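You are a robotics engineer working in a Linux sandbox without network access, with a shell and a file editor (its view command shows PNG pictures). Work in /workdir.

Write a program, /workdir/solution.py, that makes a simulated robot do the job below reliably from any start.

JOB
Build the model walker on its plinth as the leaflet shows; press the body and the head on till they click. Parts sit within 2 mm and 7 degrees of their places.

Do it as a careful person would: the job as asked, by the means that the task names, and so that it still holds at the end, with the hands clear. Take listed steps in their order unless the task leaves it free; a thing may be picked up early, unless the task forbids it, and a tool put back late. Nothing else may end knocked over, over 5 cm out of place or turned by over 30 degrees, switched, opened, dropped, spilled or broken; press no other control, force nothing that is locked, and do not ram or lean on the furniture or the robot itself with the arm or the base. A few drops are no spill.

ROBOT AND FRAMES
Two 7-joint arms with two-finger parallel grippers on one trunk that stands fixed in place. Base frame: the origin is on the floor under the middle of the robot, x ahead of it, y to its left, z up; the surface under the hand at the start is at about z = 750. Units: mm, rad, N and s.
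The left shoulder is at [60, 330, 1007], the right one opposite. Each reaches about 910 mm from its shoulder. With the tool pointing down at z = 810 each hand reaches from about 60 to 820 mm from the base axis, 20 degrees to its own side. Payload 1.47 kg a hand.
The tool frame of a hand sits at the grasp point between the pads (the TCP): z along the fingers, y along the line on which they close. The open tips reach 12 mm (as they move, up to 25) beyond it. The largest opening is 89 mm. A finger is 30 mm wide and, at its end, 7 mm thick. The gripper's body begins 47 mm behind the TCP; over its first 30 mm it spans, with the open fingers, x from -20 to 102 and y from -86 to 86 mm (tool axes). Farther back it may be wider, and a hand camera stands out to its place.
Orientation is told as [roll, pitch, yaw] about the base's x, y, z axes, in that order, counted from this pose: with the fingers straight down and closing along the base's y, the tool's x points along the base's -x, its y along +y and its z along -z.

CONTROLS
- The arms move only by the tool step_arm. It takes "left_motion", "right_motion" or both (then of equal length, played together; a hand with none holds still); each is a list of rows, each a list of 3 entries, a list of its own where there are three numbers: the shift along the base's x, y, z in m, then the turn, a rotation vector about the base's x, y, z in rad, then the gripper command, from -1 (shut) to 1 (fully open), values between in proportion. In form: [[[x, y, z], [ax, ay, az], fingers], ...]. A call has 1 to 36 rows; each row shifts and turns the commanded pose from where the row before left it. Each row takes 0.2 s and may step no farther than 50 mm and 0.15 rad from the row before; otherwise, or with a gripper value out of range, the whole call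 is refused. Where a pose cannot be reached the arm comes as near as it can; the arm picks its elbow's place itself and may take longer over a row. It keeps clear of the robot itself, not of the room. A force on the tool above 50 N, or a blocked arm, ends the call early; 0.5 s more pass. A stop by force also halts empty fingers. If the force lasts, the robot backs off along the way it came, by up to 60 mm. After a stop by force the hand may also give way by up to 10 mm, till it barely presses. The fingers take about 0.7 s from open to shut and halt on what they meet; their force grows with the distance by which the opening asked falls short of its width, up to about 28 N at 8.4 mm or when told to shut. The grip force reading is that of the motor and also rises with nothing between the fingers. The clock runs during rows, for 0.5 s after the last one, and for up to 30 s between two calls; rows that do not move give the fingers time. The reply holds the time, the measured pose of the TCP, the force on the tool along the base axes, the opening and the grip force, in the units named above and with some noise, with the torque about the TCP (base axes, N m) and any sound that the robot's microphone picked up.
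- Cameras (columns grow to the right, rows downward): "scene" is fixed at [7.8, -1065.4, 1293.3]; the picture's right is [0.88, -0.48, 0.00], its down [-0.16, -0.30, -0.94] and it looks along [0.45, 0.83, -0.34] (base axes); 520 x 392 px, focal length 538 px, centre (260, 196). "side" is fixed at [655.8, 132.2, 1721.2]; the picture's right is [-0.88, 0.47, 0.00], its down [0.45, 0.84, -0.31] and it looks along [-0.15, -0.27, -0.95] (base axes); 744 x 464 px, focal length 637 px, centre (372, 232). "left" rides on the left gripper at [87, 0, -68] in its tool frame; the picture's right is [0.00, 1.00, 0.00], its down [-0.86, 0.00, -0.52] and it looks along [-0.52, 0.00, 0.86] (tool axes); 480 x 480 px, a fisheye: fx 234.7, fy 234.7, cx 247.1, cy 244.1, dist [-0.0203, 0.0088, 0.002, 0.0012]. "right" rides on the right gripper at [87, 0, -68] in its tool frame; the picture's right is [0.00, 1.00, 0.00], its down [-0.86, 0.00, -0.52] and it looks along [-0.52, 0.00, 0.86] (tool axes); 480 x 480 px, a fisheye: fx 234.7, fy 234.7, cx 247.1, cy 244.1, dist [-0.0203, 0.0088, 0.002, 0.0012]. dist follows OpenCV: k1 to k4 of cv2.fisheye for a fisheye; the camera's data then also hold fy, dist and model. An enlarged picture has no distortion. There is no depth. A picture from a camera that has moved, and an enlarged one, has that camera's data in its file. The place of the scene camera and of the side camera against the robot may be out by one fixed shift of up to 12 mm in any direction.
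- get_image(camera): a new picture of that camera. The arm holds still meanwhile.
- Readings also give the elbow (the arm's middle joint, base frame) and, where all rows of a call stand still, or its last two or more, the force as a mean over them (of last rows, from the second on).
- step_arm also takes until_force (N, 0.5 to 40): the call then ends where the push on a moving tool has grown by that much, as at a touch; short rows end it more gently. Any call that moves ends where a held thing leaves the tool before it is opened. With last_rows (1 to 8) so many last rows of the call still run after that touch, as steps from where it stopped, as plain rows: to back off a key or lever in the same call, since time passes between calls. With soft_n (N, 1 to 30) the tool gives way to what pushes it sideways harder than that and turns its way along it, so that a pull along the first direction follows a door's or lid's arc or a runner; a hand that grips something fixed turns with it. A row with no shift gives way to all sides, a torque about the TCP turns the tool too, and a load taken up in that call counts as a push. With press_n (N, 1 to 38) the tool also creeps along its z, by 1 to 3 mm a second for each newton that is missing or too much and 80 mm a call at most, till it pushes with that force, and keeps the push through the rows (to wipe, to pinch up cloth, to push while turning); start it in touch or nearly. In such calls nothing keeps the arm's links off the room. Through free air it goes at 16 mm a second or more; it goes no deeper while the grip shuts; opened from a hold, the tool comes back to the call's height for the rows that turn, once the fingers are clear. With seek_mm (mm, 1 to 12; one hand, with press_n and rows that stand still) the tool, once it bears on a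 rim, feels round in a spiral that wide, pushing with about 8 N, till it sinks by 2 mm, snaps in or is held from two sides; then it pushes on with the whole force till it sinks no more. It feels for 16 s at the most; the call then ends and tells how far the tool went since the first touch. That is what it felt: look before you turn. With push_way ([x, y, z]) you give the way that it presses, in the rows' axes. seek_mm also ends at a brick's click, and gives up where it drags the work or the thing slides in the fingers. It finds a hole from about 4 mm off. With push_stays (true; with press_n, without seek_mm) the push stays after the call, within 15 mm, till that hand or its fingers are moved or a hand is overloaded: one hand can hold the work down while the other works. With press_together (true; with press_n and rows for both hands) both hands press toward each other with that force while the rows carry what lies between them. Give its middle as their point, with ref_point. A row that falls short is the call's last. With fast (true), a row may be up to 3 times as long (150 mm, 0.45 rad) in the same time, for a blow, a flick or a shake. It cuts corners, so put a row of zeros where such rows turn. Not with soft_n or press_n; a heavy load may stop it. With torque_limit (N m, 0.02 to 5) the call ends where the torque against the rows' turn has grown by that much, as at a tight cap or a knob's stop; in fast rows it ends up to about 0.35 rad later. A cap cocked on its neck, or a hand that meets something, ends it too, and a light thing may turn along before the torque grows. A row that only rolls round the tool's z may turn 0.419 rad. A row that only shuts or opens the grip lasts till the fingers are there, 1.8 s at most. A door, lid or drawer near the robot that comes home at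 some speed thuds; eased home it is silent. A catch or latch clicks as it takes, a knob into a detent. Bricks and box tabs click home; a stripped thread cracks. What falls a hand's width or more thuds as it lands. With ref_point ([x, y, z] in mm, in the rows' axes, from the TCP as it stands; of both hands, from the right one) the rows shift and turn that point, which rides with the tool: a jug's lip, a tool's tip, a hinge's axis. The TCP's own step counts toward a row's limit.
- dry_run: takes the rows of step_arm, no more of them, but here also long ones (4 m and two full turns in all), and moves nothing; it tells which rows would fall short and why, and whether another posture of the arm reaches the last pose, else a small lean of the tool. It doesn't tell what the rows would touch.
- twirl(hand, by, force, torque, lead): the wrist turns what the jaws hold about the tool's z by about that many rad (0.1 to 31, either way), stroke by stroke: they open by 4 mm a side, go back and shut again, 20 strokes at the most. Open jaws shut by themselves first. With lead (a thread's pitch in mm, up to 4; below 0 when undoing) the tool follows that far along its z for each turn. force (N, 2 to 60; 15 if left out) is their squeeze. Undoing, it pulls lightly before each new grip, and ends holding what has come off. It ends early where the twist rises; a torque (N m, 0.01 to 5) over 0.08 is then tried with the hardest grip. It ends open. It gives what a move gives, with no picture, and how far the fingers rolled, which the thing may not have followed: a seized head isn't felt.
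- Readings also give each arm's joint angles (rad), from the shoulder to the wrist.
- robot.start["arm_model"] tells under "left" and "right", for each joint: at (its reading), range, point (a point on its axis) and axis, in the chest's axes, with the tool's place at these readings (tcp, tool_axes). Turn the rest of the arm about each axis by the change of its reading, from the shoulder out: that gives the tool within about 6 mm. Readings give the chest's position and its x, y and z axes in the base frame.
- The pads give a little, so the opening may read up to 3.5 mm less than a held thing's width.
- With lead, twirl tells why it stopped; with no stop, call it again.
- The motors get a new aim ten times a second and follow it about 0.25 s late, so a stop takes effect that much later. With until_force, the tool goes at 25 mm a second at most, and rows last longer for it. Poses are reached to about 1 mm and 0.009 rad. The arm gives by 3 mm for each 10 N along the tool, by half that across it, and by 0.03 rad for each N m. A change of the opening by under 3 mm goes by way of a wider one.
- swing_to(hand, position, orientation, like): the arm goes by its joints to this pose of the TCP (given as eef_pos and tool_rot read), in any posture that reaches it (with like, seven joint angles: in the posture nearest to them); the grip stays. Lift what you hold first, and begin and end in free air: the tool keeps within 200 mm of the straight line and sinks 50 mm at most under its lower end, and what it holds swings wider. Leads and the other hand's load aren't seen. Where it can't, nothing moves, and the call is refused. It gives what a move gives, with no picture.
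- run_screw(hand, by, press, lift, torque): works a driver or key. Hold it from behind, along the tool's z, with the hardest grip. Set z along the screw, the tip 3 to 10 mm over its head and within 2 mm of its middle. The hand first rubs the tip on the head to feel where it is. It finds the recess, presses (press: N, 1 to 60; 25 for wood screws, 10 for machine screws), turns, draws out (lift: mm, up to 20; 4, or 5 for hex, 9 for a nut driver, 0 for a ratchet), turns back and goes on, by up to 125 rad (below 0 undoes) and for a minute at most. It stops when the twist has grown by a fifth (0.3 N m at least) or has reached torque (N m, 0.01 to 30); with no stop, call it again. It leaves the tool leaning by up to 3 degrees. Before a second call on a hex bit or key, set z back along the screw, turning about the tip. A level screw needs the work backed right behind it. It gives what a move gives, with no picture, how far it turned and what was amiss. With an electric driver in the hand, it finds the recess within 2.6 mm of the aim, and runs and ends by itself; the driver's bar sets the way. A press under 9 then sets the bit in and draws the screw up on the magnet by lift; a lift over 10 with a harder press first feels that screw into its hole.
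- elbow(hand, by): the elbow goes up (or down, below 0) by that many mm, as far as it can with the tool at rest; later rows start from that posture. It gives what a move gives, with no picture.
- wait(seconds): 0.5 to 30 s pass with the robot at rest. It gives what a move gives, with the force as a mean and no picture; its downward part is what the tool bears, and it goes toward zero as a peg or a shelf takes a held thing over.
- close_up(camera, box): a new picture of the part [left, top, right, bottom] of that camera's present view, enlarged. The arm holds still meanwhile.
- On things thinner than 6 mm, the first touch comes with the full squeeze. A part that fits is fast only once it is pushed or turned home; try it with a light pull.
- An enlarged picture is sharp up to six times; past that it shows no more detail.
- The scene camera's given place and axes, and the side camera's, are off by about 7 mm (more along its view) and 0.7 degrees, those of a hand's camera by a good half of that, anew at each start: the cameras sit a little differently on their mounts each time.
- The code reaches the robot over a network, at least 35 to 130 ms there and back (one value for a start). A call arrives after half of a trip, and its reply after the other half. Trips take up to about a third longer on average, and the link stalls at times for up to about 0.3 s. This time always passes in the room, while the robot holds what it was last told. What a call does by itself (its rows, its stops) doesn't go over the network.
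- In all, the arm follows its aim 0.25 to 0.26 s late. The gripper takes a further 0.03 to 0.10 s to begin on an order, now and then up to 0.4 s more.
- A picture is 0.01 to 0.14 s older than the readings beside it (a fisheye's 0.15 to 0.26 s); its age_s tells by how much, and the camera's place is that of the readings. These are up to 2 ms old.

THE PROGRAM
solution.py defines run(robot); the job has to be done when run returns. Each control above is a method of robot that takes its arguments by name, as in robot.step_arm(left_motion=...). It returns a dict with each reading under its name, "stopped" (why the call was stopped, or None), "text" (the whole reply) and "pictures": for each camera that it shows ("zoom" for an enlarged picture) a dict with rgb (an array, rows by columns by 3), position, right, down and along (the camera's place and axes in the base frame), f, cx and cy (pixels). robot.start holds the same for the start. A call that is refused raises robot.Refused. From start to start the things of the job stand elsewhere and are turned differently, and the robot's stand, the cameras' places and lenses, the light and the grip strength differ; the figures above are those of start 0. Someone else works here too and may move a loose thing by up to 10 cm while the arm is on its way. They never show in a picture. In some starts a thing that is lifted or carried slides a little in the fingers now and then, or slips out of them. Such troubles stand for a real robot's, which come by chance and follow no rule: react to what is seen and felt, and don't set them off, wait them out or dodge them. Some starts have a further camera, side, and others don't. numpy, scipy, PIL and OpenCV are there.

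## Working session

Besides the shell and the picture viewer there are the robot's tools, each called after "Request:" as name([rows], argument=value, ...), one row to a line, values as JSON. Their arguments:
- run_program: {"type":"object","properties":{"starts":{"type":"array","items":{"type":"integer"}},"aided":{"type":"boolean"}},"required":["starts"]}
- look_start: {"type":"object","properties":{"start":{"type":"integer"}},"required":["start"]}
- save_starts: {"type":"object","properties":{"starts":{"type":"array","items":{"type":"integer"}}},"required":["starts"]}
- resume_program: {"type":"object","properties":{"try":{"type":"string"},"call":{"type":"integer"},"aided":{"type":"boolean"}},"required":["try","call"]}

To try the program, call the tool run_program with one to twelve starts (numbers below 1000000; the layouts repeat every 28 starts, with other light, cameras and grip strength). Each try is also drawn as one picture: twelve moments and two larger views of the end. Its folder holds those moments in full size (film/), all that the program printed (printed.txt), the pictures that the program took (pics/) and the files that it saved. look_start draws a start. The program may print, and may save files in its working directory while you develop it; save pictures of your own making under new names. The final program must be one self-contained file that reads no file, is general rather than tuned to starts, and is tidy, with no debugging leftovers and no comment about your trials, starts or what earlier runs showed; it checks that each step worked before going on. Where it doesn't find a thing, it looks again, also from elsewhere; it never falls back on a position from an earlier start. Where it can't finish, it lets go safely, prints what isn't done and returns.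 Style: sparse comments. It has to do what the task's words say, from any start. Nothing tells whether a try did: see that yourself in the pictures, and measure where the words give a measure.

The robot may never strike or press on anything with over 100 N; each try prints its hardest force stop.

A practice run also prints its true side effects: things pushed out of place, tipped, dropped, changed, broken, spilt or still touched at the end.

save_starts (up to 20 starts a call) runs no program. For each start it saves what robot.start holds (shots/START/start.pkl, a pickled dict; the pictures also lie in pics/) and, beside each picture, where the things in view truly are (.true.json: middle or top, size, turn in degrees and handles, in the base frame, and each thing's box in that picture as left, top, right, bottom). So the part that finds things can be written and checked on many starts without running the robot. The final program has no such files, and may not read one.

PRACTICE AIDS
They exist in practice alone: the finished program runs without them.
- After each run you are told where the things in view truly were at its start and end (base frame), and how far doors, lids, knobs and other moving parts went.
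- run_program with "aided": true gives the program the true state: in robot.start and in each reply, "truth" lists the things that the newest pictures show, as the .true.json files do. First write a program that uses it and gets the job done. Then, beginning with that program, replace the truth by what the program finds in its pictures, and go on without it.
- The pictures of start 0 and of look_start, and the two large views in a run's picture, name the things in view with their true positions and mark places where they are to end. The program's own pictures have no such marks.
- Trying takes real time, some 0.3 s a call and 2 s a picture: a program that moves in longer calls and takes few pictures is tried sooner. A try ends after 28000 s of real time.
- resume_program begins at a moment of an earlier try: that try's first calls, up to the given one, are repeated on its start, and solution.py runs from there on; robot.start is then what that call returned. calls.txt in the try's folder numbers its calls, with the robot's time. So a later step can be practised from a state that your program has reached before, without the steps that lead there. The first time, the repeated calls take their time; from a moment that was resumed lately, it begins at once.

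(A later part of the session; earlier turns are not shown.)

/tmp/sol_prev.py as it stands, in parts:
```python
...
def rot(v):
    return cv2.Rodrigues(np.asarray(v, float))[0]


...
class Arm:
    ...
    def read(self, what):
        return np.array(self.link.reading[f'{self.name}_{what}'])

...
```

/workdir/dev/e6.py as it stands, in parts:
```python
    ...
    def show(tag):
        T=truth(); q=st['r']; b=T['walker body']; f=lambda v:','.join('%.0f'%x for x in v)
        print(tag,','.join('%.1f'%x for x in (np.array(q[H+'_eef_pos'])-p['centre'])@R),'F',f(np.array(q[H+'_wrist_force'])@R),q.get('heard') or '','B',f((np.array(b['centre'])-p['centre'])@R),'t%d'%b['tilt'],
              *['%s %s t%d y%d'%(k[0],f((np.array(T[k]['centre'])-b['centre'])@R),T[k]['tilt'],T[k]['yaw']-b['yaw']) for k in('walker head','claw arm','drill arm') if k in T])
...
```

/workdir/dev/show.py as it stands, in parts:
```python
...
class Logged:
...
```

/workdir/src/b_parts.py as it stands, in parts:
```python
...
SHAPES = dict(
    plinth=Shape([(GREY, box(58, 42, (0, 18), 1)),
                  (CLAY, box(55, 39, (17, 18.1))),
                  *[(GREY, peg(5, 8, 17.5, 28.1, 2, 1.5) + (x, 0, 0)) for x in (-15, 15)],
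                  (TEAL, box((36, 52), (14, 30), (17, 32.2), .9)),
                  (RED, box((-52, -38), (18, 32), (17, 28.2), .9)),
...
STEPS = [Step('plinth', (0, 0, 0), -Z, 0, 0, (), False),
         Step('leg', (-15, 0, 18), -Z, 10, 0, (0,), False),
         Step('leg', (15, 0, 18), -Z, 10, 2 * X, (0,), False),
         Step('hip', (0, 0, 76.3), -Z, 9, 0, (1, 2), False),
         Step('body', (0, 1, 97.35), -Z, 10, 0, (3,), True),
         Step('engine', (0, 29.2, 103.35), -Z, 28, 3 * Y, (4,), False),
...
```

Request:
run_program(starts=[77,78,79,80,81,82,83,89], aided=true)

```text
start 77: the program ran to its end; ended at 646 s after 391 calls; force stops 0; side effects: none; picture: runs/044_start77/film.png
truly, at the start (base frame, mm): display plinth middle [470.0, -119.0, 775.0], turned 174.0 degrees; walker leg middle [407.0, -51.0, 761.0], turned 65.0 degrees; walker leg middle [462.0, -231.0, 792.0], turned -148.0 degrees; walker hip block middle [514.0, -341.0, 772.0], turned -41.0 degrees; engine pack middle [709.0, 19.0, 782.0], turned -6.0 degrees; claw arm middle [579.0, 33.0, 784.0], turned -63.0 degrees; drill arm middle [626.0, -252.0, 784.0], turned -157.0 degrees; walker body middle [647.0, 116.0, 785.0], turned 102.0 degrees; walker head middle [573.0, -282.0, 769.0], turned -138.0 degrees; cream project board middle [585.0, -90.0, 754.0], turned -90.0 degrees; leaflet middle [859.0, -108.0, 883.0], turned -87.0 degrees
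truly, at the end (base frame, mm): display plinth middle [526.0, -89.0, 775.0], turned 174.0 degrees; walker leg middle [511.0, -82.0, 810.0], turned 174.0 degrees; walker leg middle [541.0, -85.0, 810.0], turned 174.0 degrees; walker hip block middle [526.0, -87.0, 850.0], turned 174.0 degrees; engine pack middle [523.0, -118.0, 885.0], turned 174.0 degrees; claw arm middle [557.0, -79.0, 871.0], turned 174.0 degrees; drill arm middle [498.0, -72.0, 871.0], turned 174.0 degrees; walker body middle [526.0, -89.0, 882.0], turned 174.0 degrees; walker head middle [526.0, -89.0, 911.0], turned 174.0 degrees
The walker is built.

start 78: the program ran to its end; ended at 779 s after 469 calls; force stops 0; side effects: none; picture: runs/044_start78/film.png
truly, at the start (base frame, mm): display plinth middle [524.0, -108.0, 775.0], turned -15.0 degrees; walker leg middle [685.0, 128.0, 792.0], turned 76.0 degrees; walker leg middle [692.0, -150.0, 792.0], turned -34.0 degrees; walker hip block middle [499.0, -415.0, 765.0], turned -55.0 degrees; engine pack middle [571.0, 217.0, 773.0], turned -132.0 degrees; claw arm middle [389.0, 187.0, 775.0], turned -176.0 degrees; drill arm middle [708.0, -32.0, 784.0], turned -77.0 degrees; walker body middle [712.0, -224.0, 785.0], turned 168.0 degrees; walker head middle [601.0, 134.0, 769.0], turned -92.0 degrees; cream project board middle [605.0, -100.0, 754.0], turned -90.0 degrees
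truly, at the end (base frame, mm): display plinth middle [524.0, -108.0, 775.0], turned -15.0 degrees; walker leg middle [508.0, -109.0, 810.0], turned -15.0 degrees; walker leg middle [537.0, -117.0, 810.0], turned -16.0 degrees; walker hip block middle [524.0, -110.0, 850.0], turned -16.0 degrees; engine pack middle [532.0, -80.0, 885.0], turned -16.0 degrees; claw arm middle [492.0, -112.0, 871.0], turned -16.0 degrees; drill arm middle [549.0, -129.0, 871.0], turned -16.0 degrees; walker body middle [524.0, -108.0, 882.0], turned -16.0 degrees; walker head middle [524.0, -108.0, 911.0], turned -16.0 degrees
Taking stock, as the drill is not seen in the fingers.
Taking stock, as the drill has left the fingers.
Taking stock, as the swing was stopped: stopped (left hand): the held thing left the tool; the commanded pose is now the measured one.
The walker is built.

start 79: the program ran to its end; ended at 700 s after 454 calls; force stops 0; side effects: none; picture: runs/044_start79/film.png
truly, at the start (base frame, mm): display plinth middle [397.0, -216.0, 766.0], turned -88.0 degrees; walker leg middle [672.0, 92.0, 792.0], turned 106.0 degrees; walker leg middle [527.0, -88.0, 792.0], turned 23.0 degrees; walker hip block middle [564.0, -274.0, 774.0], turned -75.0 degrees; engine pack middle [531.0, -159.0, 782.0], turned 52.0 degrees; claw arm middle [704.0, -208.0, 784.0], turned 103.0 degrees; drill arm middle [705.0, -348.0, 784.0], turned -34.0 degrees; walker body middle [540.0, -15.0, 785.0], turned -66.0 degrees; walker head middle [472.0, -332.0, 766.0], turned -134.0 degrees; cream project board middle [616.0, -133.0, 754.0], turned -91.0 degrees; leaflet middle [871.0, -159.0, 883.0], turned -89.0 degrees
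truly, at the end (base frame, mm): display plinth middle [397.0, -216.0, 766.0], turned -88.0 degrees; walker leg middle [391.0, -201.0, 801.0], turned -88.0 degrees; walker leg middle [392.0, -232.0, 801.0], turned -88.0 degrees; walker hip block middle [395.0, -216.0, 841.0], turned -88.0 degrees; engine pack middle [426.0, -215.0, 876.0], turned -88.0 degrees; claw arm middle [384.0, -187.0, 862.0], turned -88.0 degrees; drill arm middle [385.0, -246.0, 862.0], turned -88.0 degrees; walker body middle [398.0, -216.0, 873.0], turned -88.0 degrees; walker head middle [398.0, -216.0, 902.0], turned -87.0 degrees
Taking stock, as the body is not where it was.
The walker is built.

start 80: the program ran to its end; ended at 755 s after 495 calls; force stops 0; side effects: none; picture: runs/044_start80/film.png
truly, at the start (base frame, mm): display plinth middle [472.0, 158.0, 766.0], turned 82.0 degrees; walker leg middle [710.0, -152.0, 792.0], turned -178.0 degrees; walker leg middle [633.0, -333.0, 792.0], turned -49.0 degrees; walker hip block middle [489.0, -177.0, 765.0], turned 110.0 degrees; engine pack middle [591.0, -163.0, 782.0], turned -31.0 degrees; claw arm middle [736.0, -85.0, 784.0], turned -22.0 degrees; drill arm middle [736.0, -282.0, 784.0], turned -140.0 degrees; walker body middle [418.0, -78.0, 776.0], turned 126.0 degrees; walker head middle [673.0, 24.0, 769.0], turned 86.0 degrees; cream project board middle [663.0, -111.0, 754.0], turned -89.0 degrees
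truly, at the end (base frame, mm): display plinth middle [471.0, 158.0, 766.0], turned 82.0 degrees; walker leg middle [478.0, 172.0, 801.0], turned 82.0 degrees; walker leg middle [474.0, 142.0, 801.0], turned 82.0 degrees; walker hip block middle [473.0, 157.0, 841.0], turned 82.0 degrees; engine pack middle [442.0, 161.0, 876.0], turned 82.0 degrees; claw arm middle [479.0, 127.0, 862.0], turned 82.0 degrees; drill arm middle [489.0, 184.0, 862.0], turned 82.0 degrees; walker body middle [471.0, 157.0, 873.0], turned 82.0 degrees; walker head middle [471.0, 157.0, 902.0], turned 82.0 degrees
Taking stock, as the leg has left the fingers.
Taking stock, as the body has left the fingers.
The walker is built.

start 81: the program ran to its end; ended at 643 s after 398 calls; force stops 0; side effects: none; picture: runs/044_start81/film.png
truly, at the start (base frame, mm): display plinth middle [691.0, -148.0, 775.0], turned 9.0 degrees; walker leg middle [507.0, -139.0, 783.0], turned -178.0 degrees; walker leg middle [585.0, -42.0, 792.0], turned -148.0 degrees; walker hip block middle [649.0, -365.0, 765.0], turned 125.0 degrees; engine pack middle [698.0, 55.0, 782.0], turned -84.0 degrees; claw arm middle [536.0, 113.0, 775.0], turned -1.0 degrees; drill arm middle [735.0, -263.0, 784.0], turned 43.0 degrees; walker body middle [827.0, 156.0, 785.0], turned 119.0 degrees; walker head middle [703.0, -27.0, 769.0], turned 102.0 degrees; cream project board middle [705.0, -50.0, 754.0], turned -90.0 degrees
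truly, at the end (base frame, mm): display plinth middle [465.0, -4.0, 766.0], turned 9.0 degrees; walker leg middle [451.0, -11.0, 801.0], turned 9.0 degrees; walker leg middle [481.0, -7.0, 801.0], turned 9.0 degrees; walker hip block middle [465.0, -6.0, 841.0], turned 8.0 degrees; engine pack middle [461.0, 25.0, 876.0], turned 8.0 degrees; claw arm middle [437.0, -21.0, 862.0], turned 8.0 degrees; drill arm middle [496.0, -13.0, 862.0], turned 8.0 degrees; walker body middle [465.0, -3.0, 873.0], turned 8.0 degrees; walker head middle [465.0, -3.0, 902.0], turned 8.0 degrees
Taking stock, as the plinth has left the fingers.
Taking stock, as the hip has left the fingers.
The walker is built.

start 82: the program ran to its end; ended at 686 s after 452 calls; force stops 0; side effects: none; picture: runs/044_start82/film.png
truly, at the start (base frame, mm): display plinth middle [510.0, -101.0, 773.0], turned -161.0 degrees; walker leg middle [718.0, -87.0, 792.0], turned 124.0 degrees; walker leg middle [776.0, -136.0, 792.0], turned 99.0 degrees; walker hip block middle [557.0, 12.0, 774.0], turned -6.0 degrees; engine pack middle [684.0, 89.0, 782.0], turned 48.0 degrees; claw arm middle [681.0, -255.0, 784.0], turned -169.0 degrees; drill arm middle [465.0, -203.0, 775.0], turned 154.0 degrees; walker body middle [509.0, -351.0, 780.0], turned -176.0 degrees; walker head middle [609.0, -231.0, 769.0], turned 131.0 degrees
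truly, at the end (base frame, mm): display plinth middle [453.0, -77.0, 766.0], turned -161.0 degrees; walker leg middle [466.0, -67.0, 801.0], turned -161.0 degrees; walker leg middle [437.0, -77.0, 801.0], turned -161.0 degrees; walker hip block middle [453.0, -75.0, 841.0], turned -160.0 degrees; engine pack middle [464.0, -104.0, 876.0], turned -160.0 degrees; claw arm middle [477.0, -55.0, 862.0], turned -160.0 degrees; drill arm middle [421.0, -74.0, 862.0], turned -160.0 degrees; walker body middle [454.0, -77.0, 873.0], turned -160.0 degrees; walker head middle [454.0, -77.0, 902.0], turned -159.0 degrees
The walker is built.

start 83: the program ran to its end; ended at 1726 s after 900 calls; force stops 0; side effects: none; picture: runs/044_start83/film.png
truly, at the start (base frame, mm): display plinth middle [527.0, 19.0, 774.0], turned -94.0 degrees; walker leg middle [648.0, -61.0, 792.0], turned -169.0 degrees; walker leg middle [634.0, -132.0, 792.0], turned 23.0 degrees; walker hip block middle [593.0, -214.0, 774.0], turned 134.0 degrees; engine pack middle [596.0, 265.0, 779.0], turned -78.0 degrees; claw arm middle [487.0, -98.0, 774.0], turned 72.0 degrees; drill arm middle [647.0, -305.0, 775.0], turned 97.0 degrees; walker body middle [746.0, 213.0, 785.0], turned 44.0 degrees; walker head middle [726.0, -62.0, 769.0], turned -117.0 degrees; cream project board middle [663.0, 9.0, 754.0], turned -91.0 degrees
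truly, at the end (base frame, mm): display plinth middle [454.0, 20.0, 766.0], turned -94.0 degrees; walker leg middle [450.0, 36.0, 801.0], turned -94.0 degrees; walker leg middle [448.0, 6.0, 801.0], turned -94.0 degrees; walker hip block middle [561.0, -8.0, 802.0], turned -81.0 degrees; engine pack middle [265.0, 38.0, 760.0], turned -76.0 degrees; claw arm middle [549.0, 21.0, 779.0], turned -81.0 degrees; drill arm middle [559.0, -40.0, 778.0], turned -81.0 degrees; walker body middle [537.0, -11.0, 783.0], turned -81.0 degrees; walker head middle [516.0, -14.0, 763.0], turned -82.0 degrees; cream project board middle [663.0, 9.0, 754.0], turned -91.0 degrees
Taking stock, as the plinth has left the fingers.
Taking stock, as the model is not where it was.
Taking stock, as the fingers did not close on the hip as planned.
Taking stock, as something is in the way of the hip.
Taking stock, as the hip is not to be seen.
dev stop

start 89: the program ran to its end; ended at 1721 s after 856 calls; force stops 0; side effects: none; picture: runs/044_start89/film.png
truly, at the start (base frame, mm): display plinth middle [678.0, -55.0, 775.0], turned 36.0 degrees; walker leg middle [620.0, 271.0, 792.0], turned -139.0 degrees; walker leg middle [769.0, 210.0, 792.0], turned 92.0 degrees; walker hip block middle [519.0, 139.0, 771.0], turned -172.0 degrees; engine pack middle [494.0, 82.0, 773.0], turned 70.0 degrees; claw arm middle [771.0, -153.0, 784.0], turned 96.0 degrees; drill arm middle [617.0, -220.0, 775.0], turned 121.0 degrees; walker body middle [714.0, 298.0, 782.0], turned -17.0 degrees; walker head middle [688.0, 225.0, 769.0], turned -101.0 degrees
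truly, at the end (base frame, mm): display plinth middle [586.0, -4.0, 775.0], turned 36.0 degrees; walker leg middle [577.0, -17.0, 810.0], turned 36.0 degrees; walker leg middle [600.0, 1.0, 810.0], turned 36.0 degrees; walker hip block middle [443.0, -156.0, 775.0], turned -13.0 degrees; engine pack middle [664.0, -91.0, 769.0], turned 54.0 degrees; claw arm middle [436.0, 164.0, 761.0], turned 60.0 degrees; drill arm middle [654.0, 15.0, 785.0], turned -171.0 degrees; walker body middle [448.0, -125.0, 775.0], turned -161.0 degrees; walker head middle [427.0, -26.0, 760.0], turned 22.0 degrees
Taking stock, as the leg has left the fingers.
Taking stock, as the drill is not seen on the model.
Taking stock, as the drill has come off.
Taking stock, as something is in the way of the claw.
Taking stock, as the hip is not where it was.
Taking stock, as the hip is not where it was.
Taking stock, as the hip is not where it was.
dev stop
```

```bash
cd /workdir; grep -n "TROUBLE\|attach\|nudge\|reseat\|=> \[.*sh " runs/044_start83/log.txt | sed -E 's/ +/ /g' | cut -c1-120; cat /tmp/drop1.txt
```

```text
33: 166 c67 TROUBLE the plinth has left the fingers
51: 202 c91 attach 1 leg
69: 239 c119 attach 2 leg
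87: 274 c146 attach 3 hip
110: 310 c175 attach 4 body
130: 350 c205 attach 5 engine
157: 402 c242 attach 6 claw
187: 478 c293 => [-1.6 0.5 -0.7] 3.4 deg sh 2.4
188: 478 c293 attach 7 drill
207: 519 c324 => [1.5 0.0 -1.1] 4.2 deg sh 2.6
208: 519 c324 nudge (6, 7)
217: 553 c343 => [-1.3 0.4 -0.8] 3.2 deg sh 2.2
221: 553 c345 => [0.1 0.2 -0.5] 0.9 deg sh 0.4
222: 553 c345 nudge [6]
229: 570 c357 => [-1.3 0.4 -1.0] 3.1 deg sh 2.1
233: 570 c359 => [1.7 0.1 -1.3] 4.8 deg sh 2.9
234: 570 c359 nudge [6, 7]
243: 598 c375 => [-1.1 0.6 -0.8] 2.7 deg sh 1.7
247: 598 c377 => [0.9 -0.1 -1.0] 3.2 deg sh 1.7
248: 598 c377 nudge []
249: 598 c377 nudge []
250: 598 c377 nudge []
251: 598 c377 attach 8 head
287: 659 c427 TROUBLE the model is not where it was
387: 892 c541 attach 3 hip
392: 918 c548 TROUBLE the fingers did not close on the hip as planned
489: 1252 c672 attach 3 hip
502: 1293 c688 TROUBLE something is in the way of the hip
605: 1534 c811 attach 3 hip
606: 1534 c811 TROUBLE the hip is not to be seen
59 [ 441. -149.] 112s  le(33,65)ok hi(-12,-68)ok bo(-19,59)ok en(-96,-32)ok cl(71,44)ok dr(-22,106)ok he(3,92)ASIDE cl(0,83)ok dr(44,-93)ok
62 [501. -90.] 117s  le(-107,13)ok hi(1,-78)ok bo(-20,81)ok en(47,2)ok cl(-9,-56)ok dr(-156,11)ASIDE he(77,-55)ok cl(-112,-7)ok dr(-78,-72)ok
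63 [420.  51.] 130s  le(6,-47)ok hi(-11,90)ok bo(-105,26)ok en(-17,-90)ok cl(-36,9)ok dr(121,-31)ASIDE he(-63,-60)ok cl(-77,-72)ok dr(-6,-78)ok
64 [392.   8.] 142s  le(36,-62)ok hi(54,9)ok bo(60,3)ok en(36,16)ok cl(13,-77)ok dr(20,41)NONE he(35,-74)ASIDE cl(-87,80)ok dr(61,-6)ok
66 [428. 165.] 190s  le(42,47)ok hi(-86,113)ok bo(136,-40)ok en(73,-34)ok cl(-21,39)ok dr(-115,46)ok he(42,-80)ASIDE cl(79,-84)ok dr(7,185)ok
67 [523.  93.] 282s  le(-48,-8)ok hi(-21,54)ok bo(-93,-77)ok en(50,0)ok cl(-92,4)ok dr(113,-60)ok he(-11,-76)ok cl(-12,-104)ok dr(93,-30)ok
61 [585.  -5.] 311s  le(127,4)ok hi(60,57)ok bo(-57,1)ok en(98,-31)ok cl(63,61)ok dr(53,54)ASIDE he(-21,36)ok cl(-66,105)ok dr(18,-61)NONE
65 [571.  -4.] 56s  le(-106,-5)ok hi(99,4)ok bo(-19,79)ok en(-89,-15)ok cl(-29,-61)ok dr(-115,-38)ok he(-49,-42)ok cl(52,48)ok dr(116,33)ok
68 [536.  91.] 74s  le(44,-18)ok hi(-51,85)ok bo(-132,23)ok en(46,35)ok cl(158,73)ok dr(85,-21)ok he(101,18)ok cl(49,-66)ok dr(0,-104)ok
69 [572.  21.] 73s  le(-33,-59)ok hi(82,97)ok bo(-76,-8)ok en(-46,-29)ok cl(-64,-16)ok dr(27,-104)ok he(21,-107)ok cl(-115,24)ok dr(-36,-121)ok
70 [570. -48.] 239s  le(-62,-93)ok hi(-23,-134)ok bo(-59,-14)ok en(98,8)ok cl(-20,48)NONE dr(-73,13)ok he(87,56)ok cl(-26,47)NONE dr(-52,77)ok
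88 [ 464. -138.] 43s  le(83,-47)ok hi(-24,112)ok bo(-20,82)ok en(-18,-90)ok cl(25,80)ok dr(-79,32)ok he(-28,-134)ok cl(-71,-21)ok dr(40,-61)ok
76 [404.  43.] 75s  le(-17,-55)ok hi(85,-54)ok bo(-29,73)ok en(-19,-90)ok cl(30,-66)ok dr(108,78)ok he(-83,-36)ASIDE cl(-102,4)ok dr(-61,15)ok
```

View /workdir/runs/044_start83/film.png

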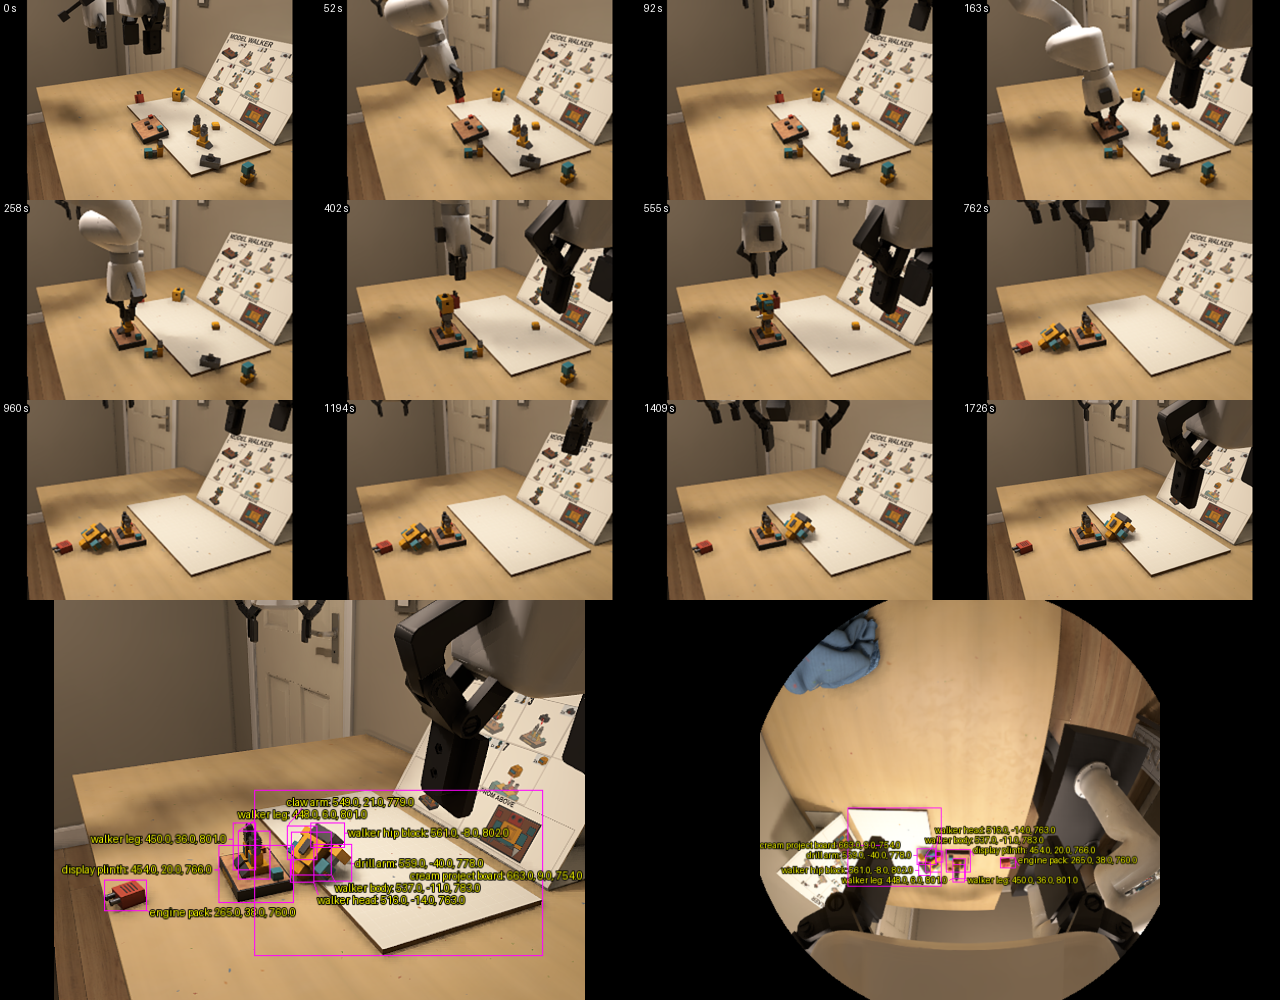

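```bash
cd /workdir; sed -n 251,290p runs/044_start83/log.txt | sed -E 's/ +/ /g' | cut -c1-190; sed -n 400,430p runs/044_start83/calls.txt | cut -c1-200
```

```text
 598 c377 attach 8 head
 598 c377 grasp right head w24.0 slant 14 tip [0 4 10] flaw 0.55
 606 c381 #122 track head [724 -62 769] ag 85/85 moved 0.3/0.7 err [-1.6 0.1 -0.0] yaw 0.1 tilt 0.9/0 v [126] 0.1s
 610 c383 step [8.7 -2.5 -34.0] uf 5 -> [724.4 -59.9 791.9] F [0.4 1.0 -0.3] op 33.5 
 611 c384 => True op 24.1
 616 c388 #123 track head [453 19 930] ag 85/73 moved 0.6/0.0 err [-1.3 -0.4 -0.6] yaw 0.0 tilt 0.1/1 v [127] 0.1s
 616 c388 #124 track head [453 19 930] ag 85/74 moved 0.5/0.7 err [-1.3 -0.3 -0.6] yaw 0.1 tilt 0.6/1 v [127] 0.1s
 616 c389 #125 track body [453 20 872] ag 81/72 moved 1.4/0.3 err [-0.6 0.0 -1.1] yaw -0.0 tilt 0.5/0 v [128] 0.2s
 621 c394 #126 track head [452 21 916] ag 82/76 moved 0.6/0.1 err [-0.8 0.3 -0.0] yaw 0.0 tilt 0.6/1 v [129] 0.1s
 621 c394 #127 track head [452 21 916] ag 82/76 moved 0.6/0.6 err [-0.8 0.4 -0.1] yaw 0.2 tilt 0.6/1 v [129] 0.1s
 621 c395 #128 track body [453 20 872] ag 84/72 moved 0.4/0.1 err [-0.5 0.3 -0.9] yaw -0.0 tilt 0.5/0 v [130] 0.2s
 626 c399 push_home [0.1 0.7 11.5]
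 628 c400 step [-0.1 0.0 -13.5] uf 5 -> [452.0 20.4 928.9] F [-0.2 -0.7 -0.3] op 24.1 stopped in row 8 (right hand): the force on the tool changed 
 629 c401 step [-0.0 -0.2 -7.5] uf 5 -> [452.6 20.4 928.6] F [-0.8 -0.9 -0.6] op 24.1 stopped in row 4 (right hand): the force on the tool changed 
 629 c401 => False [-0.2 1.3 5.2]
 629 c401 withdraw 
 631 c403 #129 track head [453 20 912] ag 81/78 moved 0.4/0.0 err [-0.7 -0.3 0.1] yaw 0.0 tilt 0.5/1 v [131] 0.1s
 631 c403 #130 track head [453 20 912] ag 81/79 moved 0.3/0.5 err [-0.6 -0.2 0.1] yaw 0.2 tilt 0.7/1 v [131] 0.1s
 631 c404 #131 track body [453 20 878] ag 64/62 moved 5.7/0.5 err [-1.6 0.0 -1.2] yaw -0.1 tilt 1.0/0 v [132] 0.2s
 636 c408 push_home [-0.5 0.4 12.7]
 638 c409 step [-0.2 0.1 -14.7] uf 5 -> [451.8 20.3 938.1] F [0.0 -0.7 -0.9] op 24.1 stopped in row 6 (right hand): the force on the tool changed 
 640 c410 step [0.1 0.5 -11.0] uf 5 -> [452.4 21.0 937.9] F [0.3 0.5 -2.6] op 24.1 stopped in row 4 (right hand): the force on the tool changed 
 640 c410 => False [-0.9 0.7 8.8]
 640 c410 withdraw 
 641 c412 #132 track head [453 20 918] ag 79/79 moved 0.5/0.1 err [-1.1 -0.1 -0.3] yaw -0.4 tilt 0.9/1 v [133] 0.1s
 641 c412 #133 track head [453 20 918] ag 79/80 moved 0.5/0.3 err [-1.0 -0.1 -0.3] yaw -0.2 tilt 1.0/1 v [133] 0.1s
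 641 c413 #134 track body [452 20 883] ag 58/74 DOUBT moved 5.3/2.4 err [-1.0 0.2 -2.0] yaw 0.5 tilt 3.4/3 v [134] 0.2s
 646 c417 push_home [-1.2 -0.1 12.5]
 649 c418 step [-0.8 0.1 -14.5] uf 5 -> [452.0 20.9 938.5] F [-0.9 0.0 -2.0] op 24.1 stopped in row 10 (right hand): the force on the tool change 
 650 c419 step [-0.2 0.2 -5.9] uf 5 -> [452.2 21.1 938.4] F [0.1 0.0 -2.0] op 24.1 stopped in row 4 (right hand): the force on the tool changed 
 650 c419 check_arms 
 653 c421 step [-0.7 0.0 -11.8] uf 20 -> [451.2 21.8 933.1] F [-1.2 -0.6 9.2] op 24.1 snap
 654 c422 => True [-0.1 -1.6 -0.9]
 659 c425 check_seat 
 659 c426 #135 track body [465 28 877] ag -55/16 DOUBT moved 16.1/1.7 err [118.0 -2.3 102.2] yaw -11.4 tilt 3.7/115 v [136] 0.8s
 659 c427 #136 track plinth12345678 [452 21 831] ag -49/27 DOUBT moved 1.4/0.7 v [137] 1.4s
 659 c427 TROUBLE the model is not where it was
 659 c427 survey 
 670 c435 review 
 670 c435 #137 track plinth [452 20 766] ag 84/95 moved 0.5/0.1 err [-1.6 0.1 0.2] yaw 0.3 tilt 0.1/0 v [140, 141] 0.4s
400 628.0 s step_arm
401 629.4 s step_arm
402 631.0 s step_arm
403 631.0 s close_up
404 631.3 s close_up
405 632.7 s step_arm
406 633.9 s step_arm
407 635.0 s step_arm
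408 636.2 s step_arm
409 638.2 s step_arm
410 639.6 s step_arm
411 641.0 s step_arm
412 641.0 s close_up
413 641.2 s close_up
414 642.6 s step_arm
415 643.8 s step_arm
416 645.0 s step_arm
417 646.1 s step_arm
418 648.6 s step_arm
419 650.0 s step_arm
420 650.0 s close_up
421 652.8 s step_arm
422 654.4 s step_arm
423 655.3 s step_arm
424 657.1 s step_arm
425 658.7 s step_arm
426 658.7 s close_up
427 659.8 s close_up
428 664.0 s swing_to
429 665.9 s step_arm
430 668.2 s swing_to
```

```bash
cd /workdir; grep -n "TROUBLE\|attach\|nudge\|reseat\|=> \[.*sh " runs/044_start89/log.txt | sed -E 's/ +/ /g' | cut -c1-120
```

```text
40: 180 c76 attach 1 leg
58: 220 c105 attach 2 leg
64: 237 c114 TROUBLE the swing was stopped: stopped (left hand): the held thing left the tool; the commanded pose is now
65: 237 c114 TROUBLE the leg has left the fingers
74: 247 c124 attach 2 leg
114: 367 c188 attach 3 hip
136: 406 c216 attach 4 body
159: 447 c249 attach 5 engine
177: 494 c278 attach 6 claw
207: 566 c328 => [-1.5 0.3 -0.3] 2.5 deg sh 2.2
208: 566 c328 attach 7 drill
229: 616 c362 TROUBLE the drill is not seen on the model
242: 624 c370 attach 8 head
260: 665 c397 TROUBLE the drill has come off
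327: 867 c482 attach 3 hip
340: 918 c497 TROUBLE something is in the way of the claw
394: 1088 c564 attach 3 hip
409: 1136 c588 TROUBLE the hip is not where it was
491: 1378 c695 attach 3 hip
506: 1427 c722 TROUBLE the hip is not where it was
567: 1614 c801 attach 3 hip
582: 1665 c828 TROUBLE the hip is not where it was
```

```bash
cd /workdir; sed -n 208,270p runs/044_start89/log.txt | sed -E 's/ +/ /g; s/stopped in row.*changed?/STOP/' | cut -c1-170
```

```text
 566 c328 attach 7 drill
 566 c328 grasp right drill w24.0 slant 14 tip [19 0 27] flaw 0.77
 579 c332 #105 track drill [618 -221 773] ag 82/83 moved 2.0/0.3 err [0.5 -0.8 -1.6] yaw -0.7 tilt 0.2/0 v [109] 0.1s
 583 c334 step [-5.7 8.5 -34.9] uf 5 -> [595.4 -211.1 798.2] F [0.6 0.5 -0.6] op 33.4 
 584 c335 => True op 24.2
 590 c339 #106 track drill [631 10 954] ag 70/67 moved 2.5/0.3 err [-0.8 -1.2 -1.6] yaw -0.3 tilt 0.3/0 v [110] 0.2s
 590 c339 #107 track drill [631 11 954] ag 69/58 moved 2.3/2.8 err [-1.1 -0.4 -2.0] yaw -0.4 tilt 2.6/0 v [110] 0.2s
 590 c340 #108 track body [585 -4 881] ag 73/85 moved 2.0/0.2 err [-1.2 -1.3 -1.3] yaw 0.5 tilt 0.2/0 v [111] 0.1s
 590 c341 #109 track plinth123456 [586 -4 834] ag 80/79 moved 1.6/0.2 v [112] 0.3s
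 598 c346 #110 track drill [631 10 872] ag 83/71 moved 0.5/0.4 err [-0.5 -0.9 -2.2] yaw -0.8 tilt 0.3/1 v [113] 0.1s
 598 c346 #111 track drill [631 10 872] ag 82/70 moved 0.6/0.6 err [-0.5 -0.9 -2.3] yaw -0.4 tilt 0.2/1 v [113] 0.1s
 598 c347 #112 track body [585 -3 881] ag 77/74 moved 1.6/0.4 err [-1.0 -0.4 -0.7] yaw 0.2 tilt 0.3/0 v [114] 0.2s
 598 c348 #113 track plinth123456 [586 -4 834] ag 80/83 moved 0.7/0.5 v [115] 0.3s
 603 c352 push_home [15.4 1.0 0.6]
 607 c353 step [-13.9 -10.2 0.2] uf 3.5 -> [623.6 24.4 895.1] F [0.9 -0.4 -0.8] op 24.2 
 609 c355 #114 track drill [617 2 870] ag 83/74 moved 1.0/0.8 err [-0.7 -1.8 -2.7] yaw -0.9 tilt 0.4/1 v [116] 0.1s
 609 c355 #115 track drill [617 2 870] ag 83/74 moved 1.1/0.8 err [-0.7 -1.8 -2.8] yaw -0.9 tilt 0.5/1 v [116] 0.1s
 611 c357 => True [2.0 -0.2 -0.9]
 616 c360 check_seat 
 616 c361 #116 track body [584 -4 881] ag 91/87 moved 2.5/0.5 err [-0.8 -0.3 -1.3] yaw -0.4 tilt 0.4/0 v [118] 0.1s
 616 c362 #117 track drill [618 2 867] ag -9/21 DOUBT moved 2.0/4.2 err [-37.2 -13.2 82.4] yaw -151.8 tilt 4.7/121 v [119] 0.6s
 616 c362 TROUBLE the drill is not seen on the model
 616 c362 survey 
 624 c370 review 
 624 c370 #118 track plinth [586 -5 775] ag 66/76 moved 1.1/0.6 err [0.2 -1.3 -0.1] yaw 0.0 tilt 0.0/0 v [123, 122] 0.4s
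 624 c370 #119 track leg [577 -18 811] ag 84/71 moved 0.2/0.6 err [-0.1 -1.2 0.6] yaw -0.4 tilt 0.4/0 v [123, 122] 0.3s
 624 c370 #120 track leg [601 -1 811] ag 83/67 moved 0.3/0.2 err [0.2 -1.6 0.6] yaw 0.1 tilt 0.2/0 v [123, 122] 0.3s
 624 c370 #121 track hip [587 -7 851] ag 78/68 moved 0.2/1.1 err [0.1 -0.8 0.9] yaw 0.4 tilt 1.1/0 v [123, 122] 0.2s
 624 c370 #122 track body [585 -4 882] ag 75/70 moved 1.2/1.1 err [0.3 -0.1 -0.2] yaw -0.3 tilt 0.0/0 v [123, 122] 0.3s
 624 c370 #123 track engine [569 18 885] ag 56/69 DOUBT moved 1.1/1.1 err [0.8 -1.1 0.5] yaw -0.4 tilt 1.1/1 v [123, 122] 0.4s
 624 c370 #124 track claw [569 -33 871] ag 77/79 moved 1.7/4.1 err [0.2 -0.8 0.0] yaw 0.0 tilt 4.0/4 v [123, 122] 0.2s
 624 c370 #125 track drill [601 -0 864] ag -9/11 DOUBT moved 17.4/9.6 err [-53.7 -15.1 79.4] yaw -158.8 tilt 7.1/121 v [123, 122] 1.0s
 624 c370 => True 1:[-0.2 0.0 0.1] 0.6 deg 2:[-0.2 -0.1 0.2] 0.2 deg 3:[0.1 0.2 0.1] 1.1 deg 4:[-0.1 1.0 -0.8] 1.1 deg 5:[-0.1 -1.1 0.2] 1.1 deg 6:[-1.5 -0.0 -0.8] 4.1 de
 624 c370 => missing [] built [0, 1, 2, 3, 4, 5, 6, 7]
 624 c370 attach 8 head
 624 c370 grasp left head w24.0 slant 0 tip [0 -0 7] flaw 0.46
 636 c374 #126 track head [684 224 769] ag 86/73 moved 3.8/13.9 err [-0.0 -1.7 -0.4] yaw 0.3 tilt 0.3/0 v [124] 0.1s
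 636 c374 => False op 34.2
 636 c374 grasp left head w24.0 slant 0 tip [0 -0 7] flaw 0.46
 638 c376 #127 track head [684 224 769] ag 88/71 moved 0.7/0.5 err [-0.0 -2.4 -0.1] yaw 0.1 tilt 0.7/0 v [125] 0.1s
 642 c378 step [1.7 -0.7 -35.9] uf 5 -> [684.8 223.7 789.6] F [-0.5 -0.1 0.3] op 34.2 
 643 c379 => True op 24.1
 650 c383 #128 track head [588 -8 940] ag 84/71 moved 4.1/1.2 err [1.4 -2.3 -1.3] yaw -0.4 tilt 1.4/1 v [126] 0.1s
 650 c383 #129 track head [588 -8 940] ag 84/72 moved 4.1/1.2 err [1.4 -2.3 -1.3] yaw -0.1 tilt 1.4/1 v [126] 0.1s
 650 c384 #130 track body [586 -5 882] ag 83/75 moved 1.3/0.4 err [1.0 -1.2 -0.2] yaw -0.5 tilt 0.3/0 v [127] 0.2s
 656 c389 #131 track head [587 -6 927] ag 78/85 moved 1.8/0.1 err [2.2 -1.9 -0.4] yaw -0.4 tilt 0.3/1 v [128] 0.1s
 656 c389 #132 track head [587 -6 927] ag 79/85 moved 1.7/0.3 err [2.1 -1.9 -0.4] yaw -0.5 tilt 0.6/1 v [128] 0.2s
 656 c390 #133 track body [586 -5 881] ag 78/67 moved 0.5/0.4 err [1.3 -1.2 -0.7] yaw -0.5 tilt 0.6/0 v [129] 0.1s
 661 c394 push_home [0.5 0.5 12.2]
 663 c395 step [0.1 -0.1 -14.2] uf 5 -> [584.7 -3.0 935.3] F [-0.1 0.9 -0.2] op 24.1 STOP 
 665 c396 step [-0.7 0.9 -6.9] uf 5 -> [584.1 -2.5 935.0] F [-0.6 -0.1 0.5] op 24.1 STOP 
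 665 c396 check_arms 
 665 c397 TROUBLE the drill has come off
 665 c397 withdraw 
 668 c399 put_away 
 668 c400 #134 track head [586 -6 940] ag 82/80 moved 0.5/0.1 err [1.2 -1.6 -0.7] yaw -0.4 tilt 0.6/0 v [131] 0.1s
 668 c400 #135 track head [586 -6 940] ag 82/80 moved 0.5/0.3 err [1.2 -1.6 -0.7] yaw -0.5 tilt 0.6/0 v [131] 0.1s
 675 c403 step [0.0 0.0 -60.2] uf 5 -> [427.2 -25.0 780.7] F [-0.7 0.7 0.3] op 24.1 STOP 
 676 c404 step [-0.9 0.2 -10.4] uf 5 -> [426.8 -25.4 780.3] F [-0.4 0.2 0.5] op 24.1 STOP 
 681 c407 survey 
 689 c415 review 
 689 c415 #136 track plinth [586 -5 775] ag 57/66 DOUBT moved 0.4/0.1 err [0.1 -1.0 -0.4] yaw 0.0 tilt 0.1/0 v [135, 134] 0.3s
 689 c415 #137 track leg [577 -18 810] ag 85/74 moved 0.2/0.5 err [-0.3 -0.8 0.4] yaw -0.4 tilt 0.3/0 v [135, 134] 0.3s
```

View /workdir/runs/044_start89/film.png

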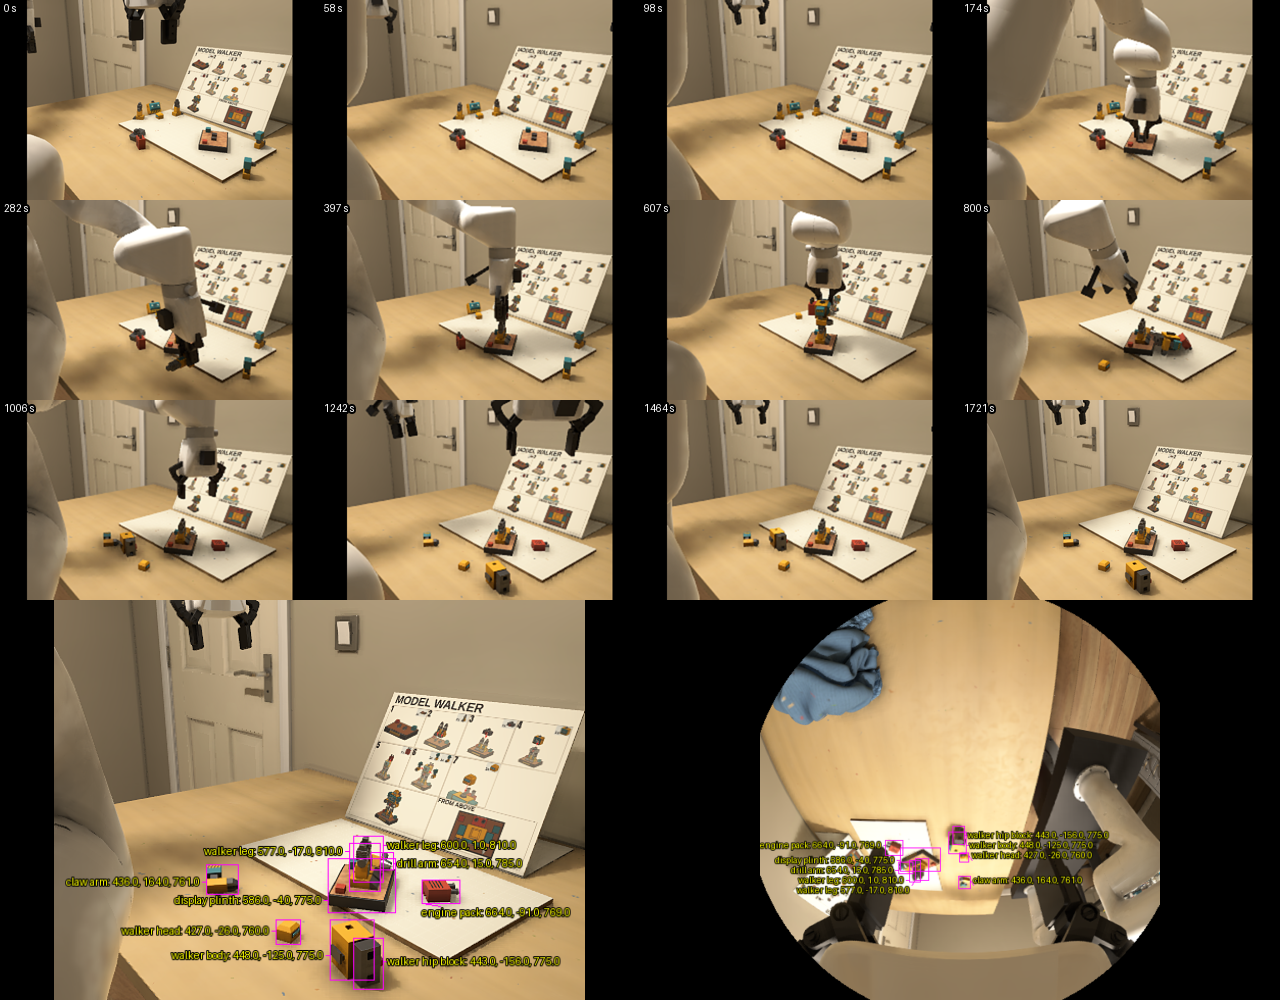

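```bash
cd /workdir; cat > /tmp/q.py <<'EOF'
exec(open('/workdir/dev/show.py').read().split("if __name__")[0])
L=Logged('044_start89'); R=rot(Z*np.radians(36))
for n in range(110,121):
    T={x['name']:x for x in L.meta[n]['truth']}
    b=T.get('walker body'); d=T.get('drill arm'); c=T.get('claw arm')
    if b and d: print(n,L.meta[n]['call'],'body',b['centre'],b['tilt'],'drill rel',((np.array(d['centre'])-b['centre'])@R).round(1),d['tilt'],d['yaw'],'claw rel',c and ((np.array(c['centre'])-b['centre'])@R).round(1),L.meta[n]['opening'])
print('nominal',np.add(STEPS[7].place,SHAPES['drill'].centre)-np.add(STEPS[4].place,SHAPES['body'].centre))
EOF
python /tmp/q.py; S=500 python dev/show.py 044_start89 110 114 v117 116 117 112
```

```text
110 339 body [586.0, -3.0, 882.0] 0 drill rel [ 45.4 -15.7  74. ] 0 37.0 claw rel [-29.4 -13.2 -11. ] 24.2
111 340 body [586.0, -3.0, 882.0] 0 drill rel [ 45.4 -15.7  74. ] 0 37.0 claw rel [-29.4 -13.2 -11. ] 24.2
112 341 body [586.0, -3.0, 882.0] 0 drill rel [ 45.4 -15.7  74. ] 0 37.0 claw rel [-29.4 -13.2 -11. ] 24.2
113 346 body [586.0, -3.0, 882.0] 0 drill rel [ 45.4 -15.7  -8. ] 1 37.0 claw rel [-29.4 -13.2 -11. ] 24.2
114 347 body [586.0, -3.0, 882.0] 0 drill rel [ 45.4 -15.7  -8. ] 1 37.0 claw rel [-29.4 -13.2 -11. ] 24.2
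115 348 body [586.0, -3.0, 882.0] 0 drill rel [ 45.4 -15.7  -8. ] 1 37.0 claw rel [-29.4 -13.2 -11. ] 24.2
116 355 body [586.0, -2.0, 883.0] 1 drill rel [ 29.4 -14.  -10. ] 1 37.0 claw rel [-30.  -14.1 -12. ] 24.2
117 356 body [586.0, -2.0, 883.0] 1 drill rel [ 29.4 -14.  -10. ] 1 37.0 claw rel [-30.  -14.1 -12. ] 24.2
118 361 body [585.0, -4.0, 882.0] 0 drill rel [ 67.8 -25.8 -97. ] 121 -171.0 claw rel [-29.4 -13.2 -11. ] 34.3
119 362 body [585.0, -4.0, 882.0] 0 drill rel [ 67.8 -25.8 -97. ] 121 -171.0 claw rel [-29.4 -13.2 -11. ] 34.3
120 367 body [585.0, -4.0, 882.0] 0 drill rel [ 67.8 -25.8 -97. ] 121 -171.0 claw rel [-29.4 -13.2 -11. ] 88.7
nominal [ 28.6    -15.     -10.3155]
```

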